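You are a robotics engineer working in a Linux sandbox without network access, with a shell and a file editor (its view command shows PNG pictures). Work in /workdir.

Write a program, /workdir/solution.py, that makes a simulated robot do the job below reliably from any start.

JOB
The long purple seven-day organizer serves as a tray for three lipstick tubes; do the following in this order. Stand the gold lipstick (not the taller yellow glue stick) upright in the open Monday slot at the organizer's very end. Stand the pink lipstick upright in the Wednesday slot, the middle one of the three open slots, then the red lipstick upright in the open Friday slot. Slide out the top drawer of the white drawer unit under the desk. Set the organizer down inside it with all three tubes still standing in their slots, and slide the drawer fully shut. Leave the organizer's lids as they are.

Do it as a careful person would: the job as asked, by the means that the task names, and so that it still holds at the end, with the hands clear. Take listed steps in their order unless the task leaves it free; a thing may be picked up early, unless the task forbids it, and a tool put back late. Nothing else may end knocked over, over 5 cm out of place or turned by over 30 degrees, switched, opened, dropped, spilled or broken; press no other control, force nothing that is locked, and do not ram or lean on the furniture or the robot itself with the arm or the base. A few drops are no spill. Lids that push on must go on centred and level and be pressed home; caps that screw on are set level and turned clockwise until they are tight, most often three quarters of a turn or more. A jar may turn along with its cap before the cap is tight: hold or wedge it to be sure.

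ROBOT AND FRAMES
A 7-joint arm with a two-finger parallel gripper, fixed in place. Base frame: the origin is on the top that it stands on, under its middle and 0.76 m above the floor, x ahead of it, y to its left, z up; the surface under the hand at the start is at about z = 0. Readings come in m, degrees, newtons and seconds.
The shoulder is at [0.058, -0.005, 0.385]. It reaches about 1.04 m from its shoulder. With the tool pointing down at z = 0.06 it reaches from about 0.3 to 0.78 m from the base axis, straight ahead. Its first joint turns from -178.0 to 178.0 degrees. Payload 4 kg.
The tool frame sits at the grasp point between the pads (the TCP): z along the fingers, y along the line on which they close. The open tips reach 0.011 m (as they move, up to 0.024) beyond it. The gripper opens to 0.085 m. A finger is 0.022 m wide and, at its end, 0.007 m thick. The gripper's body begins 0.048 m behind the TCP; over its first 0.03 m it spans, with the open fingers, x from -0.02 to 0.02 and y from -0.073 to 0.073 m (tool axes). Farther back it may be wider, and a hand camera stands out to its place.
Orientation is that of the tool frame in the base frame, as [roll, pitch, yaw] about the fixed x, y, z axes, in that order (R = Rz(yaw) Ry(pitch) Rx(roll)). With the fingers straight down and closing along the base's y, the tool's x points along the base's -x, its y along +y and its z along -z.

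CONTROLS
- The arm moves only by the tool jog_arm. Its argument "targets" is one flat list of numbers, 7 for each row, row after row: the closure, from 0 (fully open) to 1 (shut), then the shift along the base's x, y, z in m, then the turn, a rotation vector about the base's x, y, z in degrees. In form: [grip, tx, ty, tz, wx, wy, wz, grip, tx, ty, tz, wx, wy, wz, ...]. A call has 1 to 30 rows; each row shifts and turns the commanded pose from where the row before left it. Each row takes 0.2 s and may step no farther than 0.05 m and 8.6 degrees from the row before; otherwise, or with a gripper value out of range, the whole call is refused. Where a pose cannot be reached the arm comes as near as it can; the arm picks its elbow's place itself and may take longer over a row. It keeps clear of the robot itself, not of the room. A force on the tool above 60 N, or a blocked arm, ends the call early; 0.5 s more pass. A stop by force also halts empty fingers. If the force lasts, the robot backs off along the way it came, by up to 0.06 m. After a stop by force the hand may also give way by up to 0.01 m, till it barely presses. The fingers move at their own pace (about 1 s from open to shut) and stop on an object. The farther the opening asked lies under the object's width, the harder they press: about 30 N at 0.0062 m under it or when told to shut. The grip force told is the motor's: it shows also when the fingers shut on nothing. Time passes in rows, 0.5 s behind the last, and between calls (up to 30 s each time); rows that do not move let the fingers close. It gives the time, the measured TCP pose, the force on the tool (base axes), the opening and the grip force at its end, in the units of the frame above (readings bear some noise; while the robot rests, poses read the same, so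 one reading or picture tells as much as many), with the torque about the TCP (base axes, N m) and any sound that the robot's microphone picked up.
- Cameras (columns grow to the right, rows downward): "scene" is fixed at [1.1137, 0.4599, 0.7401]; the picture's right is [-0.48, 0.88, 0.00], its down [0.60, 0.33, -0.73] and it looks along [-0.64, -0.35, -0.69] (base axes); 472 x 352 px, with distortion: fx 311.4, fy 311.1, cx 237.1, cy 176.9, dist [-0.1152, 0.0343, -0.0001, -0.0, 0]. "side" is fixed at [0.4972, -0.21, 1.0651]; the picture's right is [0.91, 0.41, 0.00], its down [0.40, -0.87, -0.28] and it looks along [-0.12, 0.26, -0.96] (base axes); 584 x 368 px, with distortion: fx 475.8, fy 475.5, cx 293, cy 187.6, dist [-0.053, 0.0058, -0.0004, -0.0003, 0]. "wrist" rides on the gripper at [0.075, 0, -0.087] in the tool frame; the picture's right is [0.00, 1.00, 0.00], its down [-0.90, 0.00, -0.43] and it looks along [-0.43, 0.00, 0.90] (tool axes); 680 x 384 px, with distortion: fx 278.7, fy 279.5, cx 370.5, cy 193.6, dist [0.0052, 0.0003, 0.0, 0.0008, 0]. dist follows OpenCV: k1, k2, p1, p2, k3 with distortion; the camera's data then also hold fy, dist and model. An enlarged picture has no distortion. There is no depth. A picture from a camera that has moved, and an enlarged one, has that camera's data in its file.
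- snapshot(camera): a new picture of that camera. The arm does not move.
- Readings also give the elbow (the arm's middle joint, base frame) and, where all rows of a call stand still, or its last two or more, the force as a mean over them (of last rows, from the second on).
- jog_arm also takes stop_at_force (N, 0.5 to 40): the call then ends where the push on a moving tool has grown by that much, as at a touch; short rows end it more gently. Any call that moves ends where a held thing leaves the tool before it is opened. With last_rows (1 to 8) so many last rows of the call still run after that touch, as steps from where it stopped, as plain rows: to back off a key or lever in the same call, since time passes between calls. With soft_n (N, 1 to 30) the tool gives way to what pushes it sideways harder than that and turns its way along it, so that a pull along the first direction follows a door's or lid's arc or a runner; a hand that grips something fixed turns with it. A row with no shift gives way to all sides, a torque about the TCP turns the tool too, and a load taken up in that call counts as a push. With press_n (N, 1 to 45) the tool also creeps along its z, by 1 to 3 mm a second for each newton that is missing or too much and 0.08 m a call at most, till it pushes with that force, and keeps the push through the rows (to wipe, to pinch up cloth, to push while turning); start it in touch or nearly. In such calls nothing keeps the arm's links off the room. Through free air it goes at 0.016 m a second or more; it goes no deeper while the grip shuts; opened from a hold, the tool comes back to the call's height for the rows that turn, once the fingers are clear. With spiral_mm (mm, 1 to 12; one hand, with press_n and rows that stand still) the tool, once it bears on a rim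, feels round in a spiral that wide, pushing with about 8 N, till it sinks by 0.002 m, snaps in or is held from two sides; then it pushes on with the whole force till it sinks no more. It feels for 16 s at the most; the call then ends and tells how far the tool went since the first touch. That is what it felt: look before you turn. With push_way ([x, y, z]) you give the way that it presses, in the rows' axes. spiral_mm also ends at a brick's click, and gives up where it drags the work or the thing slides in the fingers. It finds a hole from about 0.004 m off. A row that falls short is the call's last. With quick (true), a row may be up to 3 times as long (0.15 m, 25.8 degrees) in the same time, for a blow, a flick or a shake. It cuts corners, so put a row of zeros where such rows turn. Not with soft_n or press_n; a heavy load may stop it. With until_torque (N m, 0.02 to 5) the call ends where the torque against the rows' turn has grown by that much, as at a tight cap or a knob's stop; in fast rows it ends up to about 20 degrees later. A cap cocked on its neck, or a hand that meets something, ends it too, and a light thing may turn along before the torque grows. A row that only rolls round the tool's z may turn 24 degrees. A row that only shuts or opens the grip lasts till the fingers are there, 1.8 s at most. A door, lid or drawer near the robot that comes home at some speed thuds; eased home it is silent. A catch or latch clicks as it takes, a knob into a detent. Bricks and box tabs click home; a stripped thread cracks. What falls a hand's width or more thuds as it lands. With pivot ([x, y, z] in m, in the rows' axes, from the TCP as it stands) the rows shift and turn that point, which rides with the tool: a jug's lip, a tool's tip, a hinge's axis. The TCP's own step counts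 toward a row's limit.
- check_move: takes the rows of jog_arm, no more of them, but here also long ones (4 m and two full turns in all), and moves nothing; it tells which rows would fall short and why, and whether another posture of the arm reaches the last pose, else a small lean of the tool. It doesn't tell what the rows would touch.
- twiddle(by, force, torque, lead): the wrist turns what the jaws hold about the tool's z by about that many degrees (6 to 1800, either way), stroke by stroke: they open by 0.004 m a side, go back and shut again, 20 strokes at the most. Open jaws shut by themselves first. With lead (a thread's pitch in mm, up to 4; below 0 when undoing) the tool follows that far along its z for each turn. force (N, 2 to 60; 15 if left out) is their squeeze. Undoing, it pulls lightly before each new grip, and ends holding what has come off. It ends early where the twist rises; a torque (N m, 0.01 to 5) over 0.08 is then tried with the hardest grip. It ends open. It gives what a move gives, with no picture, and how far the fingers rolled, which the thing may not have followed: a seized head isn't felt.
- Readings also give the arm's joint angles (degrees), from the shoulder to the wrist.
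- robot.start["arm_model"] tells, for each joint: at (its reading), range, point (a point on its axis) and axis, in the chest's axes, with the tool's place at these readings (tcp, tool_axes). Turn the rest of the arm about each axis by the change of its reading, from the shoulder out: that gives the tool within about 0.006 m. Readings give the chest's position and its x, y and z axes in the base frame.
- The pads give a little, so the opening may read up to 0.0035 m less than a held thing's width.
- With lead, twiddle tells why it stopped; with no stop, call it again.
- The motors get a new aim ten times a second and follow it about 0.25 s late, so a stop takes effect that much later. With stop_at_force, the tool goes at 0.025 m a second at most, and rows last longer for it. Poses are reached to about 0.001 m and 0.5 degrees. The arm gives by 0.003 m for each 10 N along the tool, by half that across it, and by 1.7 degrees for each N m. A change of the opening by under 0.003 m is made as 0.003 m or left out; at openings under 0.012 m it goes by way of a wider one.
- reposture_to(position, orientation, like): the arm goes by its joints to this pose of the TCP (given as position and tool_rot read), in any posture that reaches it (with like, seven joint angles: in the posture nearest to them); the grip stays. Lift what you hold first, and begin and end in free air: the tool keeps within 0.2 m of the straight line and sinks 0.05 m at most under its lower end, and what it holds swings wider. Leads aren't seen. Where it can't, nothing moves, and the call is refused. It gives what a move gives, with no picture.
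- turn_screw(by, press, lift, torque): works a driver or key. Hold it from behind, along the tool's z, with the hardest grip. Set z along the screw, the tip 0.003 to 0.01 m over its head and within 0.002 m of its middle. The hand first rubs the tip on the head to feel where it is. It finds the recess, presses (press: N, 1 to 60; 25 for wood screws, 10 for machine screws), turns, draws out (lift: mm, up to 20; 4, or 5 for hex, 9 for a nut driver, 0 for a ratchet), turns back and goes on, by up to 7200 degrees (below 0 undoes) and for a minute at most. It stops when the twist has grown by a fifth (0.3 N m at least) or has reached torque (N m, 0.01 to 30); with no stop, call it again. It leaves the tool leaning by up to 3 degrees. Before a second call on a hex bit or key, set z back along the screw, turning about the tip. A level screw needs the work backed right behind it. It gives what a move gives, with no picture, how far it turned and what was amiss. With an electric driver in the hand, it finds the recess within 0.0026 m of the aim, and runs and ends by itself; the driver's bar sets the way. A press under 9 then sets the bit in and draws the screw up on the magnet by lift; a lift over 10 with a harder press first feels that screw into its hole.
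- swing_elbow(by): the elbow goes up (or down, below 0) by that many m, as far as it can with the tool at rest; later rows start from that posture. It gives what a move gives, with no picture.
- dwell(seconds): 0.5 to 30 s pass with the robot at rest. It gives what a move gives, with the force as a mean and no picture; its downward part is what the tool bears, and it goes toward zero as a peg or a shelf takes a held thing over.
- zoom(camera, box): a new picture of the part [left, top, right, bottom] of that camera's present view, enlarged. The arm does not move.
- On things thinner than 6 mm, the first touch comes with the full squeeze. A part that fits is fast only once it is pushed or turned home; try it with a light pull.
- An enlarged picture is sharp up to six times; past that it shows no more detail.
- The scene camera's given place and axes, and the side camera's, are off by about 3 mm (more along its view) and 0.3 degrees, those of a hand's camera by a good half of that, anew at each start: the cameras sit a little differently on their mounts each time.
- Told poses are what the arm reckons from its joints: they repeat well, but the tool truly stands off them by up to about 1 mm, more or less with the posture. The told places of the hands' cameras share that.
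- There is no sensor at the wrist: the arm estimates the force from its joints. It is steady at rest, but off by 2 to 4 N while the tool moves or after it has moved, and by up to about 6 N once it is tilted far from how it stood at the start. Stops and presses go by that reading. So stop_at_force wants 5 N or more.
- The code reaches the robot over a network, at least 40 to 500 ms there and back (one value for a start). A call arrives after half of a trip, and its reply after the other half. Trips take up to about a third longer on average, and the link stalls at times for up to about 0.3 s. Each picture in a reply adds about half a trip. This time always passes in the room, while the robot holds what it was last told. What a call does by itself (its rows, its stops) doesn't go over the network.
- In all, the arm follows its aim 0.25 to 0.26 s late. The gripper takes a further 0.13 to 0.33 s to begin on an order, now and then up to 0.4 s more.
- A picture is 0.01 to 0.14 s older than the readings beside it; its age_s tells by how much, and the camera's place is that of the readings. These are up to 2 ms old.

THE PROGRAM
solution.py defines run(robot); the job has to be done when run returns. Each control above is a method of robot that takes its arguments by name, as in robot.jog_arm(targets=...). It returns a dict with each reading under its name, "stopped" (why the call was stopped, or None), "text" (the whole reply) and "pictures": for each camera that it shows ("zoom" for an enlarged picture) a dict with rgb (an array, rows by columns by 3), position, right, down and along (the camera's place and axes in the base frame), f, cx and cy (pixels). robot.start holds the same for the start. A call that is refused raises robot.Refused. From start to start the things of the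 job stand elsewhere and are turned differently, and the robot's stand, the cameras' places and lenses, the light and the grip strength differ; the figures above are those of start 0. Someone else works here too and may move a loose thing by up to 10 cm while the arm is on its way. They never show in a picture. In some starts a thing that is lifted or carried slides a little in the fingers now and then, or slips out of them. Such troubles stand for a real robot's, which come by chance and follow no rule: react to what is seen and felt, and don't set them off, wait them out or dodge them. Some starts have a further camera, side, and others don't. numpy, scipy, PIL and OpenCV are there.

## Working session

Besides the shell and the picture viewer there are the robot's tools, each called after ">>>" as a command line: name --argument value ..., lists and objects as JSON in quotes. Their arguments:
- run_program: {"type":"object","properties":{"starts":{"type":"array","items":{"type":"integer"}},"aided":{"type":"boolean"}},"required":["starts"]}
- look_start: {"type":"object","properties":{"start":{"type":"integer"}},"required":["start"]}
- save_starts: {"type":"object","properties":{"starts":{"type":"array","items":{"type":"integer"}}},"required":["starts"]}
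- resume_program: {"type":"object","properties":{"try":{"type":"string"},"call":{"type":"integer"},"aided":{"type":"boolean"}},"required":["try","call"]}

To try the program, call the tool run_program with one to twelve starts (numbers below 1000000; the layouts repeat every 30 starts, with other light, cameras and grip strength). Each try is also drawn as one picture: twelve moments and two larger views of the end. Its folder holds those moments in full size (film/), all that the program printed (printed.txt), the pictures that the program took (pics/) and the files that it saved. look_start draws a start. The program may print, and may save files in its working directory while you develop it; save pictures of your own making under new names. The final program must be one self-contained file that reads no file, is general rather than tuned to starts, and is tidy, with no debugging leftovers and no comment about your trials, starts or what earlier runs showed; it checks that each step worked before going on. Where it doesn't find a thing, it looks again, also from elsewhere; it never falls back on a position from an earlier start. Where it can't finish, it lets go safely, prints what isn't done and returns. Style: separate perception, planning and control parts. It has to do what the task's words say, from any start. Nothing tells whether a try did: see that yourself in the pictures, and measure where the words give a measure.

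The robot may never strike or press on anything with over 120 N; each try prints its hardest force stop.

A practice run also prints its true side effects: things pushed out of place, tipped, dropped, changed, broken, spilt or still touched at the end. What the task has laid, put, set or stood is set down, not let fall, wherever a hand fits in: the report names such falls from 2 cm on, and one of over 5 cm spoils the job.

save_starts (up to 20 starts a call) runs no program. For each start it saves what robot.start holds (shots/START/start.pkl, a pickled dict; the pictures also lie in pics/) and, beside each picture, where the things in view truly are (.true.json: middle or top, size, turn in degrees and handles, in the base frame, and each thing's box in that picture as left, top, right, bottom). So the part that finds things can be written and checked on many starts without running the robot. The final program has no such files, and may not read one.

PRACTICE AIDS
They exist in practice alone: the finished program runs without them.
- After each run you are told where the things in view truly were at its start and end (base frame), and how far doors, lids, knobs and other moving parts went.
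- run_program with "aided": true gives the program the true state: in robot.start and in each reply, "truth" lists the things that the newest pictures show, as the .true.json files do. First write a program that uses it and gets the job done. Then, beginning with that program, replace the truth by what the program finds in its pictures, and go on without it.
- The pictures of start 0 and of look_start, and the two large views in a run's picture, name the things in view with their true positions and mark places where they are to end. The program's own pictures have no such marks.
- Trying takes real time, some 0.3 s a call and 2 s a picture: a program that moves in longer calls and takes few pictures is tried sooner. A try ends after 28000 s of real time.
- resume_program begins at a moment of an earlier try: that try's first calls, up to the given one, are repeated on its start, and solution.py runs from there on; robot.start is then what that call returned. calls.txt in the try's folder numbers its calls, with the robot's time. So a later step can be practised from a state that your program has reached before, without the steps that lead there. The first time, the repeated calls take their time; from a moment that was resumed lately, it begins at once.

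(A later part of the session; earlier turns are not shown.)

```bash
cd /workdir && cat parts/25_fit.py parts/30_find.py
```

```text
# ------------------------------------------------------------------ perception: fitting shapes to pictures

def outline(view, shape, pose, spacing=3.0):
    """Points on the shape's outline (in its own frame), and the outward normals in the picture."""
    hulls = []
    for piece in shape:
        pixels = view.project(pose.apply(piece))
        order = cv2.convexHull(pixels.astype(np.float32), returnPoints=False).ravel()
        edges = np.roll(pixels[order], -1, 0) - pixels[order]
        lengths = np.linalg.norm(edges, axis=1) + 1e-9
        hulls.append((piece[order], pixels[order], edges[:, ::-1] * [1, -1] / lengths[:, None], lengths))
    points, normals, owners = [], [], []
    for owner, (corners, _, outward, lengths) in enumerate(hulls):
        ends = np.r_[0, np.cumsum(np.minimum(lengths, 1000))]
        steps = np.interp(np.arange(spacing / 2, ends[-1], spacing), ends, np.arange(len(ends)))
        edge, share = steps.astype(int), (steps % 1)[:, None]
        points.append((1 - share) * corners[edge] + share * np.roll(corners, -1, 0)[edge])
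        normals.append(outward[edge])
        owners.append(np.full(len(edge), owner))
    points, normals, owners = np.vstack(points), np.vstack(normals), np.concatenate(owners)
    pixels = view.project(pose.apply(points))
    keep = np.ones(len(points), bool)
    for beyond in (0.7, 3.0):
        for owner, (_, corners, outward, _) in enumerate(hulls):
            depth = (pixels + beyond * normals) @ outward.T - np.sum(corners * outward, 1)
            keep &= (depth.max(1) > 0) | (owners == owner)
    return points[keep], normals[keep]


def find_edges(view, colour, pixels, normals, reach, hidden):
    """Search along the normals for an edge where the colour ends: offsets in pixels, and weights."""
    step, side = 0.5, 4
    offsets = np.arange(-reach - side * step, reach + side * step + 0.1, step)
    lines = pixels[:, None] + offsets[:, None] * normals[:, None]
    rgb = view.rgb_at(lines)

    def either_side(values):
        sums = np.cumsum(values, 1) / side
        return sums[:, side:-side] - sums[:, :-2 * side], sums[:, 2 * side:] - sums[:, side:-side]

    inner, outer = either_side(sample(view.colour(colour), lines))
    contrast = np.linalg.norm(np.subtract(*either_side(np.log(rgb + 20))), axis=-1)
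    strength = np.tanh(contrast / 0.3) * (1 - 0.9 * outer) * (0.4 + 0.6 * inner)
    strength[np.add(*either_side(sample(hidden, lines, outside=1.0))) > 0.01] = 0
    best = np.argmax(strength * np.exp(-0.5 * (offsets[side:-side] / reach) ** 2), 1)
    rows = np.arange(len(pixels))
    profile = rgb[rows[:, None], best[:, None] + np.arange(2 * side + 1)]
    profile -= profile[:, -1:]
    covered = np.sum(profile * profile[:, :1], -1) / (np.sum(profile[:, :1] ** 2, -1) + 1.0)
    found = offsets[best] + step * (np.clip(covered, 0, 1).sum(1) - 0.5)
    return found, np.where(strength[rows, best] > 0.2, strength[rows, best], 0.0)


def fit(views, shape, pose, colour, freedom, reach=0.008, hidden=None):
    """Move a shape until its outline follows the colour's border in all views.

    `freedom` is how far it may be off along and about each of its own axes (0 fixes that one),
    `reach` how far from the outline the border is looked for at first.
    """
    free = np.flatnonzero(freedom)
    scale = np.eye(6)[free] * np.array(freedom, float)
    hidden = hidden or [view.fingers for view in views]
    change = np.zeros(len(free))

    for share in (1.0, 0.6, 0.3, 0.15, 0.1):
        guess, matches = pose.nudged(change @ scale), []
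        for view, blind in zip(views, hidden):
            points, normals = outline(view, shape, guess)
            if len(points):
                pixels = view.project(guess.apply(points))
                span = float(np.clip(share * reach / view.pixel_size(guess.p), 2.0, 40.0))
                offsets, weights = find_edges(view, colour, pixels, normals, span, blind)
                good = weights > 0
                weights = weights[good] * np.sqrt(min(1.0, 60 / (good.sum() + 1)))
                targets = np.sum(pixels * normals, 1) + offsets
                matches.append((view, points[good], normals[good], targets[good], weights, 0.25 * span))

        def residuals(values):
            moved, parts = pose.nudged(values @ scale), [values]
            for view, points, normals, targets, weights, softness in matches:
                miss = np.sum(view.project(moved.apply(points)) * normals, 1) - targets
                parts.append(weights * np.sign(miss) * softness * np.sqrt(np.log1p((miss / softness) ** 2)) / 0.5)
            return np.concatenate(parts)

        change = least_squares(residuals, change, max_nfev=12, xtol=1e-3).x
    return pose.nudged(change @ scale)


def agreement(view, shape, pose, colour, covered=False):
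    """The share of the shape that is in sight, and how much better it matches the colour than its surround."""
    pieces = placed(shape, pose)
    mask = view.silhouette(pieces)
    inner = grown(mask, -1)
    shown = inner & ~(view.fingers | covered)
    ring = grown(mask, np.clip(0.004 / view.pixel_size(pose.p), 3, 12)) & ~grown(mask, 1) & ~view.fingers
    if shown.sum() < 8 or not ring.any():
        return 0.0, 0.0
    in_frame = sample(np.ones_like(mask), view.project(np.vstack(pieces))).mean()
    match = view.colour(colour)
    return in_frame * shown.sum() / inner.sum(), match[shown].mean() - match[ring].mean()


def edge_support(view, shape, pose, hidden):
    """How much of the shape's visible outline lies on edges of any colour, from 0 to 1."""
    points, normals = outline(view, shape, pose, spacing=2.0)
    lines = view.project(pose.apply(points))[:, None] + np.arange(-2.5, 2.6)[:, None] * normals[:, None]
    lines = lines[sample(hidden, lines, outside=1.0).max(1) < 0.01]
    logs = np.log(view.rgb_at(lines) + 20)
    contrast = np.linalg.norm(logs[:, 3:] - logs[:, :-3], axis=-1).max(1)
    return float(np.clip((contrast - 0.08) / 0.15, 0, 1).sum() / max(len(lines), 0.4 * len(points), 1))
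# ------------------------------------------------------------------ perception: the organizer

def blobs(mask, least):
    """Pixels (column, row) of the mask's connected parts with at least so many pixels, largest first."""
    count, labels, stats, _ = cv2.connectedComponentsWithStats(mask.astype(np.uint8))
    order = sorted(range(1, count), key=lambda k: -stats[k, cv2.CC_STAT_AREA])
    return [np.argwhere(labels == k)[:, ::-1] for k in order if stats[k, cv2.CC_STAT_AREA] >= least]


def before_tray(view):
    """The pixels where a finger or a tube may hide the organizer."""
    tubes = sum(view.colour(name) for name in SLOTS) > 0.5
    return view.fingers | grown(grown(tubes, -2), 3)


def tray_overlap(view, tray, hidden):
    """Overlap, from 0 to 1, of the organizer's silhouette with the purple pixels on and around it."""
    model = view.silhouette(placed(TRAY, tray))
    around = view.silhouette([tray.apply(box((-0.19, 0.19), (-0.06, 0.08), (0, 0.03)))]) | model
    purple = view.colour("purple") > 0.1
    return (model & purple & ~hidden).sum() / max(((model | purple) & around & ~hidden).sum(), 200)


def find_tray(view, levels, expected=None):
    """The organizer standing on one of the levels, or None."""
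    hidden = before_tray(view)
    guesses = [expected] if expected else []
    purple = grown(view.colour("purple") > 0.5, -1) & ~view.fingers
    for pixels, level in itertools.product(blobs(grown(purple, 5), 300)[:2], levels):
        pixels = pixels[purple[pixels[:, 1], pixels[:, 0]]]
        points = view.on_level(pixels, level + TRAY_HEIGHT)
        middle = points.mean(0)
        axis = bearing(np.linalg.eigh(np.cov(points[:, :2].T))[1][:, 1])
        for flip in (0, 180):
            poses = [level_pose(middle[0], middle[1], level, axis + flip + skew).nudged([x, y, 0, 0, 0, 0])
                     for skew in (-12, 0, 12) for x in np.arange(-0.06, 0.061, 0.015) for y in (-0.016, -0.004)]
            guesses.append(max(poses, key=lambda pose: tray_overlap(view, pose, hidden)))
    poses = [fit([view], TRAY, guess, "purple", (0.01, 0.01, 0.003, 0, 0, 6), reach=0.012) for guess in guesses]
    scores = [tray_overlap(view, pose, hidden) + 0.04 * (guess is expected) for pose, guess in zip(poses, guesses)]
    if max(scores, default=0.0) < 0.62:
        return None
    best = fit([view], TRAY, poses[int(np.argmax(scores))], "purple", (0.005, 0.005, 0.005, 0, 0, 3), reach=0.003)
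    return best if agreement(view, TRAY, best, "purple")[0] > 0.45 else None


def held_tray(view, expected):
    """The organizer between the fingers, which may have sagged or tipped since it was at `expected`."""
    hidden = before_tray(view)
    changes = itertools.product(np.arange(0.0, 0.021, 0.004), range(-24, 25, 4))
    guesses = [expected.nudged([0, 0, -sag, 0, tip, 0]) for sag, tip in changes]
    guess = max(guesses, key=lambda pose: tray_overlap(view, pose, hidden))
    return fit([view], TRAY, guess, "purple", (0.003, 0.002, 0.004, 0, 3, 0), reach=0.003)


def camera_offset(tools, trays):
    """How far the hand's camera sits off its told place, from where the organizer on the desk seemed to be."""
    model = np.vstack([np.hstack([np.eye(3)[:, :2], tool.R]) for tool in tools])
    return np.linalg.lstsq(model, np.concatenate([tray.p for tray in trays]), rcond=None)[0][2:]


def lid_angle(views, tray, day, tubes):
    """How far the shut lid of a day has come open, judged by its edges."""
    angles = np.arange(0.0, 70.0, 2.5)
    scores = np.where(angles == 0, 0.05, 0.0) * len(views)
    for view in views:
        hidden = view.fingers | view.silhouette([piece for tube in tubes for piece in placed(TUBE, tube)], 2)
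        scores += [edge_support(view, [lid_piece(day, angle)], tray, hidden) for angle in angles]
    return float(angles[np.argmax(scores)])


# ------------------------------------------------------------------ perception: the tubes

STANDING, LYING, LEANING = (0.005, 0.005, 0, 0, 0, 0), (0, 0.008, 0.008, 10, 0, 0), (0.006, 0.006, 0.006, 12, 12, 0)


def tube_pose(middle, axis):
    return Pose(middle - axis * TUBE_LENGTH / 2, axes_along(axis))


def tube_middle(tube):
    return tube.apply([0, 0, TUBE_LENGTH / 2])


def tube_votes(view, colour, middles, axes):
    """For many guesses at once: how much more of the colour is inside their outline than around it."""
    rays = middles - view.pose.p
    rays /= np.linalg.norm(rays, axis=1, keepdims=True)
    side = np.cross(axes, rays) + 1e-9
    side /= np.linalg.norm(side, axis=1, keepdims=True)
    past_end = np.cross(rays, side) * (np.abs(np.sum(axes * rays, 1, keepdims=True)) + 0.6) * TUBE_RADIUS
    stations = [middles + share * TUBE_LENGTH * axes for share in np.linspace(-0.45, 0.45, 6)]
    inner = [p + k * TUBE_RADIUS * side for p in stations for k in (-0.55, 0, 0.55)]
    outer = [p + k * TUBE_RADIUS * side for p in stations for k in (-1.6, 1.6)]
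    outer += [middles + k * (TUBE_LENGTH / 2 * axes + past_end) for k in (-1, 1, -1, 1)]
    match = np.where(view.fingers, 0.3, view.colour(colour))
    inside, outside = (sample(match, view.project(np.array(points)), 0.3).mean(0) for points in (inner, outer))
    return inside - outside


def best_tube_guesses(views, colour, middles, axes, count):
    """The few best of all the ways to put a tube's middle at one of the points, along one of the axes."""
    middles, axes = np.tile(middles, (len(axes), 1)), np.repeat(axes, len(middles), 0)
    scores, guesses = np.mean([tube_votes(view, colour, middles, axes) for view in views], 0), []
    while len(guesses) < count and scores.max(initial=0.0) > 0.35:
        k = int(np.argmax(scores))
        guesses.append(tube_pose(middles[k], axes[k]))
        scores[np.linalg.norm(middles - middles[k], axis=1) < 0.02] = 0
    return guesses


def colour_seeds(view, colour):
    seeds = np.argwhere(grown(view.colour(colour) > 0.5, -1) & ~view.fingers)[:, ::-1]
    return seeds[::len(seeds) // 1500 + 1]


def resting_guesses(view, colour, levels, tray):
    """Likely poses of a tube that stands, lies or is upright in a slot, each with the freedom that it has."""
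    seeds, guesses = colour_seeds(view, colour), []
    flat = [heading(angle) for angle in range(0, 180, 15)]
    for level in levels:
        stand = best_tube_guesses([view], colour, view.on_level(seeds, level + TUBE_LENGTH / 2), [UP], 3)
        lie = best_tube_guesses([view], colour, view.on_level(seeds, level + TUBE_RADIUS), flat, 2)
        guesses += [(guess, STANDING) for guess in stand] + [(guess, LYING) for guess in lie]
    if tray:
        middles = np.array([slot_floor(tray, day) + TUBE_LENGTH / 2 * UP for day in SLOTS.values()])
        guesses += [(guess, STANDING) for guess in best_tube_guesses([view], colour, middles, [UP], 1)]
    return guesses


def leaning_guesses(views, colour, levels):
    """Likely poses of a tube that rests on other things at any slant. It takes two views to tell them."""
    heights = [level + height for level in levels for height in np.arange(0.012, 0.045, 0.006)]
    middles = np.vstack([view.on_level(colour_seeds(view, colour), z) for view in views for z in heights])
    middles = middles[sum(sample(view.colour(colour), view.project(middles)) for view in views) > len(views) - 0.5]
    middles = np.unique(np.round(middles / 0.006), axis=0) * 0.006
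    axes = [turn(heading(way), tilt) @ UP for tilt in (22, 44, 66, 88) for way in range(0, 360, 20)]
    guesses = best_tube_guesses(views, colour, middles[::len(middles) // 600 + 1], axes, 2)
    return [(guess, LEANING) for guess in guesses]


def tube_score(views, tube, colour):
    """How well colour and edges bear a tube out, in the views that show enough of it."""
    scores = []
    for view in views:
        share, match = agreement(view, TUBE, tube, colour, covered=view.colour("purple") > 0.5)
        if share > 0.45:
            scores.append(0.6 * match + 0.4 * edge_support(view, TUBE, tube, view.fingers))
    return sum(scores) / max(len(scores), min(len(views), 1.25))


def tube_in_slot(view, tray, colour):
    """The tube if it stands upright in its slot, else None. Its sides may mirror the organizer's colour."""
    guess = Pose(slot_floor(tray, SLOTS[colour]), tray.R)
    for reach in (0.008, 0.003):
        guess = fit([view], TUBE, guess, colour, (0.003, 0.005, 0, 0, 0, 0), reach)
    share, purple = agreement(view, TUBE, guess, "purple")
    support = edge_support(view, TUBE, guess, view.fingers)
    return guess if foot_in_slot(tray, colour, guess) and share > 0.6 and purple < 0.05 and support > 0.78 else None


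def find_tube(views, colour, levels, tray):
    """The tube of that colour as two or more views show it, or None. Plain ways to rest are preferred to a slant."""
    guesses = [guess for view in views for guess in resting_guesses(view, colour, levels, tray)]
    guesses = sorted(guesses, key=lambda guess: -tube_score(views, guess[0], colour))[:6]
    guesses += leaning_guesses(views, colour, levels)
    poses = [fit(views, TUBE, guess, colour, freedom, reach=0.006) for guess, freedom in guesses]
    scores = [tube_score(views, pose, colour) - 0.1 * (guess[1] == LEANING) for pose, guess in zip(poses, guesses)]
    return poses[int(np.argmax(scores))] if max(scores, default=0.0) > 0.6 else None


def follow_tube(view, colour, expected):
    """The tube near where it is expected, at the same height and slant, or None."""
    middle = tube_middle(expected)
    middles = view.on_level(colour_seeds(view, colour), middle[2])
    middles = middles[np.linalg.norm(middles - middle, axis=1) < 0.13]
    guesses = [expected] + best_tube_guesses([view], colour, middles, [expected.R[:, 2]], 2)
    freedom = STANDING if expected.tilt < 50 else (0, 0.005, 0.005, 0, 0, 0)
    poses = [fit([view], TUBE, guess, colour, freedom, reach=0.006) for guess in guesses]
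    scores = [tube_score([view], pose, colour) - 0.15 * np.tanh(pose.gap(expected)[0] / 0.05) for pose in poses]
    return expected.shifted((poses[np.argmax(scores)].p - expected.p) * [1, 1, 0]) if max(scores) > 0.55 else None


def cap_first(view, tube, colour):
    """A lying tube's pose with its axis toward the cap, which is the thicker end."""
    middle, axis = tube_middle(tube), tube.R[:, 2]
    side = unit(np.cross(axis, middle - view.pose.p))
    widths = []
    for way in (1, -1):
        spine = middle + np.outer(way * np.linspace(0.012, 0.033, 20), axis)
        width = 0.0
        for edge in (side, -side):
            pixels = view.project(spine + TUBE_RADIUS * edge)
            outward = pixels - view.project(spine)
            radius = np.linalg.norm(outward, axis=1)
            reach = float(np.round(0.15 * radius.mean() + 1))
            offsets, _ = find_edges(view, colour, pixels, outward / radius[:, None], reach, view.fingers)
            width += np.median(offsets / radius)
        widths.append(width)
    return tube_pose(middle, axis if widths[0] > widths[1] else -axis)


def slide_scores(view, colour, tube, side, slides):
    """How well a held tube's rims, sides and colour show, for each slide along its axis."""
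    axis = tube.R[:, 2]
    front = np.cross(side, axis)
    front *= np.sign(front @ (view.pose.p - tube.p))
    arc = np.array([turn(axis, angle) @ front for angle in range(-45, 46, 15)])
    flanks = np.array([way * FOOT_RADIUS * side + height * axis for way in (-1, 1) for height in (0.004, 0.01, 0.016)])

    def seen(offsets):
        return view.project(tube.p + slides[:, None, None] * axis + offsets)

    def edge(pixels, across=(0, 1.8)):
        before, behind = (np.log(view.rgb_at(pixels + way * np.array(across)) + 20) for way in (-1, 1))
        return np.tanh(np.linalg.norm(before - behind, axis=-1) / 0.4).mean(1)

    def match(pixels):
        return sample(view.colour(colour), pixels).mean(1)

    foot = seen(FOOT_RADIUS * arc)
    near, far = (seen(TUBE_LENGTH * axis + way * TUBE_RADIUS * arc) for way in (1, -1))
    edges = edge(foot) + 0.7 * edge(near) + edge(far) + edge(seen(flanks), (2.2, 0))
    body = np.mean([match(seen(height * axis + FOOT_RADIUS * arc)) for height in (0.004, 0.02, 0.045, 0.068)], 0)
    return (edges + body - 0.7 * (match(foot - [0, 4]) + match(far + [0, 4]))) / 4.7


def held_tube(view, tool, colour, expected):
    """The tube between the fingers, which may have slid or swung since it was at `expected`.

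    Where the view doesn't tell, as when it shows the tube end-on, that pose is kept.
    """
    pads, side = tool.apply([0, 0, 0.008]), tool.R[:, 1]
    if abs(unit(pads - view.pose.p) @ expected.R[:, 2]) > 0.89:
        return expected
    slides, swings = np.arange(-0.04, 0.0201, 0.001), np.arange(-45, 45.1, 1.5)
    tubes = [Pose(pads, turn(side, swing)) @ expected.shifted(-pads) for swing in swings]
    scores = np.array([slide_scores(view, colour, tube, side, slides) for tube in tubes])
    scores -= 0.03 * np.tanh(abs(slides) / 0.005) + 0.12 * np.tanh(abs(swings[:, None]) / 15)
    swing, slide = np.unravel_index(np.argmax(scores), scores.shape)
    return tubes[swing].shifted(slides[slide] * tubes[swing].R[:, 2]) if scores.max() > 0.35 else expected


def tube_clings(view, tool, opening, colour, grip, rest):
    """Whether a tube that was let go at `rest` has come along on one of the open pads."""
    hanging = [(tool @ grip).shifted(way * (opening / 2 - TUBE_RADIUS) * tool.R[:, 1]) for way in (-1, 1)]
    return max(tube_score([view], tube, colour) for tube in hanging) > max(tube_score([view], rest, colour), 0.5)


# ------------------------------------------------------------------ perception: desk, drawer and clutter

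def likeness(a, b):
    """Local normalised correlation of two maps; zero where either is unknown (nan)."""
    known = np.isfinite(a + b)
    a, b = (ndimage.gaussian_filter(np.nan_to_num(m), 0.8) for m in (a, b))

    def mean(values):
        return ndimage.uniform_filter(values, 11)

    a, b = a - mean(a), b - mean(b)
    score = mean(a * b) / np.sqrt((mean(a * a) + 1e-4) * (mean(b * b) + 1e-4))
    return np.where(grown(known, -8), score, 0.0)


def find_desk_edge(views, around):
    """The desk's front edge, beyond which the views agree on the floor's level: a pose with y outward, or None."""
    steps = np.arange(-0.45, 0.45, 0.004)
    grid = np.stack(np.meshgrid(around[0] + steps, around[1] + steps, 0.0), -1)[:, :, 0]
    shades = [np.where(view.fingers, np.nan, np.log(view.rgb.mean(2) + 10)) for view in views]

    def seen(k, points):
        return sample(shades[k], views[k].project(points), outside=np.nan)

    votes = np.zeros(grid.shape[:2])
    for a, b in itertools.permutations(range(len(views)), 2):
        eye = views[a].pose.p
        floor = eye + (grid - eye) * (1 - FLOOR_Z / eye[2])
        votes += (likeness(seen(a, grid), seen(b, floor)) > 0.6) * 1.0 - (likeness(seen(a, grid), seen(b, grid)) > 0.6)
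    points, votes = grid[votes != 0], votes[votes != 0]
    best = (300.0, None)
    for angle in range(0, 360, 2) if len(votes) else ():
        out = heading(angle)
        order = np.argsort(-points @ out)
        gain = np.cumsum(votes[order] - 0.05)
        offset = points[order[np.argmax(gain)]] @ out
        if gain.max() > best[0] and offset > 0:
            best = (gain.max(), Pose(around * [1, 1, 0] + (offset - around @ out) * out, turn(UP, angle - 90)))
    return best[1]


def find_top_handle(view, edge):
    """The highest drawer handle under the desk's edge, or None."""
    brass = (view.colour("brass") > 0.5) & ~view.fingers
    found = []
    for pixels in blobs(grown(brass, 1), 120):
        guesses = [Pose(view.on_level(pixels.mean(0), z) + 0.007 * edge.R[:, 1], edge.R)
                   for z in np.arange(-0.24, -0.07, 0.012)]
        guesses = [guess for guess in guesses if abs(edge.local(guess.p)[1]) < 0.1 and len(pixels) < 4000]
        if guesses:
            guess = max(guesses, key=lambda pose: agreement(view, HANDLE, pose, "brass")[1])
            for reach in (0.015, 0.005):
                guess = fit([view], HANDLE, guess, "brass", (0.02, 0.02, 0.02, 0, 0, 5), reach)
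            share, score = agreement(view, HANDLE, guess, "brass")
            if share > 0.7 and score > 0.55 and guess.p[2] > -0.22:
                found.append(guess)
    return max(found, key=lambda pose: pose.p[2], default=None)


def drawer_travel(view, shut):
    """How far the drawer stands out, judged by its handle, or None."""
    guesses = [shut.nudged([0, out, 0, 0, 0, 0]) for out in np.arange(0.0, 0.4, 0.004)]
    handle = max(guesses, key=lambda pose: agreement(view, HANDLE, pose, "brass")[1])
    handle = fit([view], HANDLE, handle, "brass", (0.004, 0.006, 0, 0, 0, 0), reach=0.005)
    share, score = agreement(view, HANDLE, handle, "brass")
    return float(shut.local(handle.p)[1]) if share > 0.6 and score > 0.5 else None


def bareness(view, spot):
    """The share of bare white floor under and around the organizer's place."""
    points = spot.apply(dotted(box((-0.12, 0.12), (-0.045, 0.045), (0, 0))))
    pixels = view.project(points)
    shown = sample(view.fingers, pixels, outside=1.0) < 0.01
    return float(sample(view.colour("white"), pixels[shown]).sum() / max(shown.sum(), 0.5 * len(points)))


def find_clutter(views, around, known, edge):
    """Points of other things on the desk: several views show them, none with bare wood or a known piece behind."""
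    steps = np.arange(-0.45, 0.45, 0.01)
    grid = np.stack(np.meshgrid(around[0] + steps, around[1] + steps, np.arange(0.008, 0.24, 0.01)), -1)
    shown, cleared = np.zeros(grid.shape[:3]), edge.local(grid)[..., 1] > -0.02
    for view in views:
        pixels = view.project(grid)
        clear = grown((view.colour("wood") > 0.5) | view.silhouette(known, 3), -1) & ~view.fingers
        shown += sample(~view.fingers, pixels)
        cleared |= sample(clear, pixels) > 0.5
    filled = (shown > 1.5) & ~cleared
    filled[..., 0] = grown(grown(filled[..., 0], -1), 1)
    for layer in range(1, filled.shape[2]):
        filled[..., layer] &= grown(filled[..., layer - 1], 1)
    return grid[filled]
```

```bash
cd /workdir && cat parts/40_world.py parts/45_plan.py parts/70_arm.py
```

```text
# ------------------------------------------------------------------ planning: what is known of the work place

def along_edge(edge):
    """The direction along a front edge that leads away from the robot."""
    return edge.R[:, 0] * np.sign(edge.R[:, 0] @ edge.p)


class Drawer:
    """The top drawer, placed by where its handle is when it is shut."""

    def __init__(self, handle):
        self.shut = handle
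        self.along, self.out = along_edge(handle), handle.R[:, 1]
        self.floor = handle.p[2] + DRAWER_FLOOR_Z
        self.pulled = 0.0

    def at(self, along, out, up):
        """A point given from the middle of the handle as it stands now."""
        return self.shut.p + along * self.along + (out + self.pulled) * self.out + up * UP

    def walls(self):
        ends, heights = (-DRAWER_HALF_WIDTH, DRAWER_HALF_WIDTH), (DRAWER_FLOOR_Z, RIM_Z)
        front = box(ends, (-HANDLE_STANDOFF - FRONT_THICKNESS, -HANDLE_STANDOFF), heights)
        sides = [box((end, end * 1.05), (-0.4, -HANDLE_STANDOFF), heights) for end in ends]
        handle = self.shut.shifted(self.pulled * self.out)
        return handle.apply(np.vstack([dotted(wall, 0.015) for wall in [front] + sides]))


class World:
    """Where the things were last seen. `held` is a tube's colour or "tray", `grip` its pose in the tool frame."""

    def __init__(self):
        self.tray = self.edge = self.drawer = None
        self.held = self.grip = None
        self.loose = {}
        self.seated = {}
        self.clutter = np.zeros((0, 3))

    @property
    def stowed(self):
        return self.tray.p[2] < -0.05

    def tubes(self):
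        """The pose of each tube that isn't in the hand; seated ones ride with the organizer."""
        return {**self.loose, **{colour: self.tray @ tube for colour, tube in self.seated.items()}}

    def waiting(self):
        """The colours of the tubes that are still to be stood in their slots, in the job's order."""
        return [colour for colour in SLOTS if colour not in self.seated]

    def forget_tube(self, colour):
        self.loose.pop(colour, None)
        self.seated.pop(colour, None)

    def note_tube(self, colour, tube):
        """Keep a tube's pose, as seated if it stands upright in its slot."""
        self.forget_tube(colour)
        if tube.tilt < 8 and foot_in_slot(self.tray, colour, tube):
            self.seated[colour] = self.tray.inverse() @ tube
        else:
            self.loose[colour] = tube

    def stands_free(self, tube):
        """Whether a tube simply stands on the desk, away from the organizer."""
        beside = np.any(np.abs(self.tray.local(tube.p)[:2]) > [TRAY_HALF_LENGTH, TRAY_HALF_WIDTH])
        return bool(tube.tilt < 1 and abs(tube.p[2]) < 0.002 and beside)

    def levels(self):
        return [0.0] + ([self.drawer.floor] if self.drawer and self.drawer.pulled > 0.1 else [])

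    def ground(self, points):
        """The height of what lies under the points: the desk's top, or beyond its edge the lowest level."""
        lowest = self.drawer.floor if self.drawer else FLOOR_Z
        return np.where(self.edge.local(points)[..., 1] < 0, 0.0, lowest) if self.edge else 0.0

    def load(self):
        """Points of what the hand carries, in the tool frame, or None."""
        return self.held and self.grip.apply(TRAY_POINTS if self.held == "tray" else TUBE_POINTS)

    def room(self, without=None):
        """The obstacles for the hand, leaving out what it holds or is about to take."""
        without = without or self.held
        tubes = self.loose if without == "tray" else self.tubes()
        solid = [tube.apply(TUBE_POINTS) for colour, tube in tubes.items() if colour != without]
        if self.tray and without != "tray":
            solid.append(self.tray.apply(TRAY_POINTS))
        if self.drawer:
            solid.append(self.drawer.walls())
        return Room(np.vstack(solid + [np.zeros((0, 3))]), self.clutter, self.ground)


def hand_boxes(opening, load=None):
    """The hand's boxes in the tool frame, and one more around the points of a load."""
    around_load = [] if load is None else [np.column_stack([load.min(0), load.max(0)])]
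    return np.array(finger_boxes(opening) + HAND_BOXES + around_load)


class Room:
    """What the hand keeps clear of: the ground, solid points, and clutter that may or may not be there."""

    def __init__(self, solid, clutter, ground):
        self.solid, self.clutter, self.ground = solid, clutter, ground

    @staticmethod
    def _gaps(tool, boxes, points):
        local = tool.local(points)
        local = local[np.all((local > boxes[..., 0].min(0) - 0.03) & (local < boxes[..., 1].max(0) + 0.03), 1)]
        outside = np.maximum(boxes[:, None, :, 0] - local, local - boxes[:, None, :, 1]).clip(0)
        return np.sqrt((outside ** 2).sum(2).min(0))

    def risk(self, tools, boxes, margin=0.012):
        """0 if the boxes have the margin to spare in all the poses, infinite if they would touch something."""
        corners = np.vstack([box(*ranges) for ranges in boxes])
        behind_tips = corners[:, 2] < -0.045
        least, crowd = margin, 0
        for tool in tools:
            points = tool.apply(corners)
            heights = points[:, 2] - self.ground(points)
            least = min(self._gaps(tool, boxes, self.solid).min(initial=least), heights[behind_tips].min())
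            if least < 0.001 or heights.min() < 0:
                return np.inf
            crowd = max(crowd, np.sum((1 - self._gaps(tool, boxes, self.clutter) / margin).clip(0) ** 2))
        return 6.0 * (1 - least / margin) ** 2 + 1.5 * np.sqrt(crowd)
# ------------------------------------------------------------------ planning: poses and routes

GRIP_HEIGHT, TUBE_SQUEEZE = 0.046, 0.008
TUBE_OPENINGS, RELEASE_OPENING = (0.05, 0.04, 0.033), 0.034
TRAY_OPENING, TRAY_GRIP_WIDTH = 0.066, 0.046


def strain(tool):
    """How awkward a pose is for the arm; infinite out of its range."""
    wrist = tool.apply([0, 0, -WRIST_TO_TCP])
    span = np.hypot(np.hypot(*wrist[:2]) - SHOULDER_OUT, wrist[2] - SHOULDER_Z)
    spare = min(span - WRIST_NEAREST, WRIST_FARTHEST - span)
    if spare < 0 or abs(tool.roll) > 145:
        return np.inf
    return 50 * max(0.0, 0.025 - spare) + (tool.roll / 130) ** 4


def ranked(options):
    """The plans of (cost, plan) pairs that can be done, cheapest first."""
    return [plan for cost, plan in sorted(options, key=lambda option: option[0]) if np.isfinite(cost)]


def descent(tool):
    return [tool.shifted(height * UP) for height in (0.0, 0.015, 0.035, 0.06)]


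def between(here, goal, share):
    """A pose on the straight way; the hand turns the way round that keeps the last joint in range."""
    spin = goal.roll - here.roll + wrap(bearing(goal.p) - bearing(here.p))
    part = here.toward(Pose(goal.p, turn(UP, -spin) @ goal.R), share)
    return Pose(part.p, turn(UP, share * spin) @ part.R)


def route(room, here, goal, boxes):
    """Waypoints up, across and down, crossing as low as leaves room to spare."""
    options = []
    for z in max(here.p[2], goal.p[2]) + np.arange(0.0, 0.45, 0.02):
        first, second = (Pose([*pose.p[:2], z], pose.R) for pose in (here, goal))
        distance, angle = first.gap(second)
        shares = np.linspace(0, 1, 3 + int(distance / 0.02 + angle / 10))
        risk = room.risk([between(first, second, share) for share in shares], boxes, margin=0.025)
        corners = [corner for corner, end in ((first, here), (second, goal)) if z > end.p[2] + 0.003]
        options.append((risk + 25 * z, corners + [goal]))
        if risk == 0 or z > 0.3:
            break
    return min(reversed(options), key=lambda option: option[0])[1]


def home_pose(near):
    """A pose high in the air, and joint angles in the middle of their ranges that reach it."""
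    way = bearing(near)
    return Pose(0.5 * heading(way) + 0.35 * UP, tool_axes(way)), [way, 23.0, 0.0, 86.0, 0.0, 71.0, 0.0]


def camera_at(eye, yaw, lean=0.0):
    """The tool pose that puts the hand's camera at a point."""
    axes = tool_axes(yaw, lean)
    return Pose(eye - axes @ CAMERA_PLACE, axes)


def lookouts(focus):
    """Tool poses high over the desk, far enough apart to tell depth."""
    way, radius = bearing(focus), np.clip(np.hypot(*focus[:2]), 0.55, 0.7)
    return [camera_at((radius + ahead) * heading(way) + aside * heading(way + 90) + 0.45 * UP, way, 20.0)
            for ahead, aside in ((-0.04, 0.1), (-0.06, -0.1), (-0.24, 0.0))]


def close_views(room, here, point, yaws):
    """Tool poses that show a point from near by, best first."""
    options = []
    for yaw, lean, height in itertools.product(yaws, (0, 15, 30), (0.24, 0.28)):
        tool = camera_at(point + (0.065 - 0.005 * lean) * heading(yaw) + height * UP, yaw, lean)
        effort = lean / 15 + 25 * height + abs(tool.roll - here.roll) / 120 + strain(tool)
        options.append((effort + room.risk([tool], hand_boxes(MAX_OPENING)), tool))
    return ranked(options)


def tube_grip(room, tube, angle, swing):
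    """The tool pose that grips a tube from its cap's end, turned about its axis and swung away from it."""
    axis = tube.R[:, 2]
    y = turn(axis, angle) @ tube.R[:, 1]
    z = turn(y, swing) @ -axis
    tool = Pose(tube.apply([0, 0, GRIP_HEIGHT]) - 0.012 * z, np.column_stack([np.cross(y, z), y, z]))
    tips = tool.apply(box((-FINGER_WIDTH / 2, FINGER_WIDTH / 2), (-0.025, 0.025), [tip_reach(2 * TUBE_RADIUS)]))
    return tool.shifted(max(0.0, room.ground(tool.p) + 0.002 - tips[:, 2].min()) * UP)


def tube_grips(room, tube, slot):
    """(tool pose, opening) pairs for a tube, best first. Those that can go on to the slot are preferred."""
    options = []
    for angle, swing in itertools.product(range(0, 360, 15), (0, 15, -15, 30, -30, 45, -45, 60, -60, 90, -90)):
        tool = tube_grip(room, tube, angle, swing)
        if abs(tool.R[2, 1]) > 0.2 or tool.tilt < (130 if tube.tilt > 50 else 145):
            continue
        at_slot = Pose(slot + 0.1 * UP, tool_axes(bearing(slot), abs(swing)))
        cost = strain(tool) + min(strain(at_slot), 8.0) + (abs(swing) / 15) + (swing / 45) ** 4
        for rank, opening in enumerate(TUBE_OPENINGS if np.isfinite(cost) else ()):
            risk = room.risk(descent(tool), hand_boxes(opening))
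            options.append((cost + 0.4 * rank + risk, (tool, opening)))
            if risk == 0:
                break
    return ranked(options)


def slant_cost(room, tube):
    """How hard it is to take a lying tube at half a right angle, from where it can be stood up."""
    tube = Pose(tube.p, axes_along(tube.R[:, 2]))
    tools = [tube_grip(room, tube, angle, swing) for angle in (0, 180) for swing in (45, -45)]
    costs = [strain(tool.shifted(0.06 * UP)) + strain(tool) + room.risk([tool], hand_boxes(TUBE_OPENINGS[1]), 0.025)
             for tool in tools if tool.tilt > 90]
    return min(costs + [20.0])


def is_firm_grip(grip):
    """Whether a tube sits deep and straight enough in the fingers to be stood between the open lids."""
    return grip.tilt > 143 and grip.apply([0, 0, TUBE_LENGTH])[2] < -0.005


def standing(tool, grip, foot):
    """The tool pose that holds the tube upright with its foot at a point; `grip` is the tube in the tool frame."""
    tube = tool @ grip
    return Pose(foot, tube.R if tube.tilt < 7 else turn_onto(tube.R[:, 2], UP) @ tube.R) @ grip.inverse()


def set_downs(room, tool, point, dislike):
    """(cost, tool pose) for each turn of a releasing pose about the upright through a point."""
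    tools = [Pose(point, turn(UP, angle)) @ tool.shifted(-point) for angle in range(0, 360, 15)]
    return [(strain(tool) + dislike(tool) + room.risk(descent(tool), hand_boxes(RELEASE_OPENING)), tool)
            for tool in tools if np.isfinite(strain(tool))]


def slot_poses(room, tool, grip, tray, day):
    """Ways to stand the held tube in a slot. The camera sees the organizer best from a long side."""
    foot = slot_floor(tray, day)
    return ranked(set_downs(room, standing(tool, grip, foot), foot, lambda pose: 2 * abs(pose.R[:, 0] @ tray.R[:, 0])))


def free_spots(room, edge, near):
    """A few places on the desk's top with much free space around them."""
    steps = np.arange(-0.3, 0.301, 0.03)
    spots = near * [1, 1, 0] + box(steps, steps, [0.0])
    spots = spots[(edge.local(spots)[:, 1] < -0.08) & (abs(np.linalg.norm(spots, axis=1) - 0.53) < 0.15)]
    space = cKDTree(np.vstack([room.solid, room.clutter])).query(spots + 0.02 * UP)[0]
    costs = np.linalg.norm(spots - near * [1, 1, 0], axis=1) - 6 * np.minimum(space, 0.09)
    return spots[np.argsort(np.where(space > 0.03, costs, np.inf))[:6]]


def aside_poses(room, edge, tool, grip):
    """Ways to put the held tube on the desk for a better grip: standing, or else lying within easy reach."""
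    tube, stand, lay = tool @ grip, [], []
    for spot in free_spots(room, edge, tool.p):
        stand += set_downs(room, standing(tool, grip, spot), spot, lambda pose: 0.0)
        if tube.tilt > 50:
            level = Pose(spot + TUBE_RADIUS * UP, turn_onto(tube.R[:, 2], tube.R[:, 2] * [1, 1, 0]) @ tube.R)
            flat = level.nudged([0, 0, -TUBE_LENGTH / 2, 0, 0, 0]) @ grip.inverse()
            lay += set_downs(room, flat.shifted(0.002 * UP), spot, lambda pose: slant_cost(room, pose @ grip))
    return ranked(stand)[:10] + ranked(lay)[:10]


def tray_grips(room, tray):
    """Tool poses that straddle the organizer at its middle, between two tubes and two open lids."""
    tools = [Pose(tray.apply([0, -0.002, 0.024]), tool_axes(tray.yaw + flip)) for flip in (0, 180)]
    return ranked((strain(tool) + abs(tool.roll) / 90 + room.risk(descent(tool), hand_boxes(TRAY_OPENING)), tool)
                  for tool in tools)


def lid_press(tray):
    """Waypoints on which one open finger's tip sweeps the Thursday lid shut."""
    axes = tool_axes(min((tray.yaw, tray.yaw + 180), key=lambda yaw: abs(wrap(yaw - bearing(tray.p)))))
    return [Pose(tray.apply([0, y + TRAY_OPENING / 2, z + tip_reach(TRAY_OPENING)]), axes)
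            for y, z in ((-0.005, 0.1), (-0.005, 0.064), (-0.013, 0.05), (-0.013, 0.019))]


def front_views(edge, near):
    """Tool poses that look back at what is under the desk's edge."""
    foot = edge.apply([edge.local(near)[0], 0.2, 0.24])
    tools = [camera_at(foot + step * along_edge(edge), bearing(edge.R[:, 1])) for step in (0.0, -0.1, 0.1, -0.25)]
    return [tool for tool in tools if np.isfinite(strain(tool))]


def drawer_view(drawer, out):
    """The tool pose that looks along the drawer's front from above, `out` in front of its handle."""
    return camera_at(drawer.at(-0.12, out, 0.28), bearing(drawer.along), 30.0)


def handle_grip(drawer):
    """The way in to the handle, ending at the grip; the hand slants along the desk to stay in reach."""
    z = -np.cos(np.radians(44)) * drawer.out - np.sin(np.radians(44)) * UP
    y = np.cross(z, drawer.along)
    axes = turn(y, 54) @ np.column_stack([drawer.along, y, z])
    grip = Pose(drawer.at(-0.025, 0, 0) - 0.008 * axes[:, 2], axes)
    near = grip.shifted(-0.06 * z - 0.02 * drawer.along)
    return near.shifted(0.13 * UP + 0.05 * drawer.out - 0.04 * drawer.along), near, grip


def rim_grip(drawer):
    """The way in to the upper rim of the drawer's front, ending at the grip."""
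    point = drawer.at(-0.13, -HANDLE_STANDOFF - FRONT_THICKNESS / 2, RIM_Z - 0.002)
    grip = Pose(point, tool_axes(bearing(drawer.along), 20.0))
    return grip.shifted(0.12 * UP + 0.03 * drawer.out), grip.shifted(0.04 * UP), grip


def drawer_spots(drawer):
    """Poses for the organizer on the open drawer's floor, best first."""
    return [Pose(drawer.at(along, out, DRAWER_FLOOR_Z), turn(UP, bearing(drawer.along)))
            for along in (-0.1, -0.05, 0.0, 0.05) for out in (-0.175, -0.155)]
# ------------------------------------------------------------------ control: the arm and the cameras

class Trouble(Exception):
    """A step did not work out."""


def rows_through(poses):
    """Shifts and turns from each pose to the next."""
    return np.array([np.r_[b.p - a.p, np.degrees(rotvec(b.R @ a.R.T))] for a, b in zip(poses, poses[1:])])


class Arm:
    """Moves the tool along eased straight lines and keeps the latest reading."""

    def __init__(self, robot):
        self.robot = robot
        self.reading = robot.start
        self.closure = 1.0 - min(self.width / MAX_OPENING, 1.0)
        self.gripped = None
        self.aim = self.pose

    @property
    def pose(self):
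        axes = Rotation.from_euler("xyz", self.reading["tool_rot"], degrees=True).as_matrix()
        return Pose(self.reading["position"], axes)

    @property
    def width(self):
        return self.reading["gripper_width"]

    @property
    def holding(self):
        return bool(self.gripped and abs(self.width - self.gripped) < 0.004 and self.reading["finger_force"] > 6)

    def _targets(self, rows):
        return [float(value) for row in rows for value in (self.closure, *row)]

    def _jog(self, rows, **options):
        """Run the rows; returns why they stopped early, or None."""
        for part in np.array_split(rows, int(np.ceil(len(rows) / 30))):
            self.reading = self.robot.jog_arm(targets=self._targets(part), **options)
            if self.reading["stopped"]:
                break
        return self.reading["stopped"]

    def reaches(self, *goals):
        legs = zip((self.aim,) + goals, goals)
        poses = [self.aim] + [between(a, b, share) for a, b in legs for share in (0.25, 0.5, 0.75, 1.0)]
        return "fall short" not in self.robot.check_move(targets=self._targets(rows_through(poses)))["text"]

    def move(self, goal, speed=0.2, loaded=False, **options):
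        """Head straight for the goal (m/s); returns why the move stopped early, or None.

        A loaded arm lags behind its aim, so the aim is kept for the next move.
        """
        steps = rows_through([between(self.aim, goal, share) for share in np.linspace(0, 1, 5)])
        seconds = 4 * max(np.linalg.norm(steps[:, :3], axis=1).max() / speed,
                          np.linalg.norm(steps[:, 3:], axis=1).max() / min(38.0, 300 * speed))
        count = int(np.ceil(seconds / 0.2)) + (2 if seconds > 0.2 else 1)
        paces = np.minimum(np.minimum(np.arange(count) + 1, count - np.arange(count)), 3) / 3
        if paces.sum() < seconds / 0.2:
            paces = np.insert(paces, count // 2, 1.0)
        shares = np.r_[0, np.cumsum(paces)] / paces.sum()
        stopped = self._jog(rows_through([between(self.aim, goal, share) for share in shares]), **options)
        self.aim = goal if loaded and not stopped else self.pose
        return stopped

    def go(self, goal, speed=0.2, **options):
        """Move to the goal and make sure that the tool is there, still with what it held."""
        distance, angle = self.aim.gap(goal)
        stopped = (distance > 0.0007 or angle > 0.5) and self.move(goal, speed, **options)
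        self.check_hold()
        distance, angle = self.pose.gap(goal)
        if stopped or distance > 0.006 or angle > 3:
            raise Trouble(f"the hand did not get to {goal.p.round(3)}: {stopped or 'it fell short'}")

    def touch_down(self, depth):
        """Lower what is held until it rests on something; returns whether it does."""
        stopped = self.move(self.aim.shifted(-depth * UP), 0.012, stop_at_force=6)
        self.check_hold()
        return bool(stopped)

    def check_hold(self):
        if self.gripped and not self.holding:
            raise Trouble("the fingers have lost what they held")

    def reposture(self, goal, joints):
        """Go to a pose by the joints, into the posture nearest to the given one."""
        orientation = Rotation.from_matrix(goal.R).as_euler("xyz", degrees=True)
        self.reading = self.robot.reposture_to(position=goal.p.tolist(), orientation=orientation.tolist(), like=joints)
        self.aim = self.pose

    def open(self, width):
        self.gripped = None
        closure = float(np.clip(1.0 - width / MAX_OPENING, 0.0, 1.0))
        if abs(closure - self.closure) > 0.01:
            self.closure = closure
            self._jog(np.zeros((2, 6)))

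    def grip(self, width, squeeze=0.012):
        """Close on a thing of that width and make sure that it is between the fingers."""
        self.open(width - squeeze)
        self.gripped = width
        if not self.holding:
            raise Trouble(f"the fingers closed to {self.width:.3f} m instead of {width:.3f} m")

    def wait(self, seconds):
        self.reading = self.robot.dwell(seconds=seconds)


class Eye:
    """Takes pictures, and corrects the place of the hand's camera once that has been measured."""

    def __init__(self, robot, arm):
        self.robot, self.arm = robot, arm
        self.offset = np.zeros(3)
        self.calibrated = False

    def _from_hand(self, reply):
        (picture,), tool = reply["pictures"].values(), self.arm.pose
        return View(dict(picture, position=picture["position"] - tool.R @ self.offset), (tool, self.arm.width))

    def look(self):
        return self._from_hand(self.robot.snapshot(camera="wrist"))

    def zoom(self, view, point, size):
        """An enlarged picture of `size` metres around a point of the present view."""
        half = min(size / view.pixel_size(point) / 2, view.height / 2 - 1)
        u, v = np.clip(view.project(point), half, [view.width - half - 1, view.height - half - 1])
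        corners = [int(pixel) for pixel in (u - half, v - half, u + half, v + half)]
        return self._from_hand(self.robot.zoom(camera="wrist", box=corners))

    def fixed_views(self):
        for camera in sorted(self.robot.start["pictures"].keys() - {"wrist"}):
            yield View(self.robot.snapshot(camera=camera)["pictures"][camera])
```

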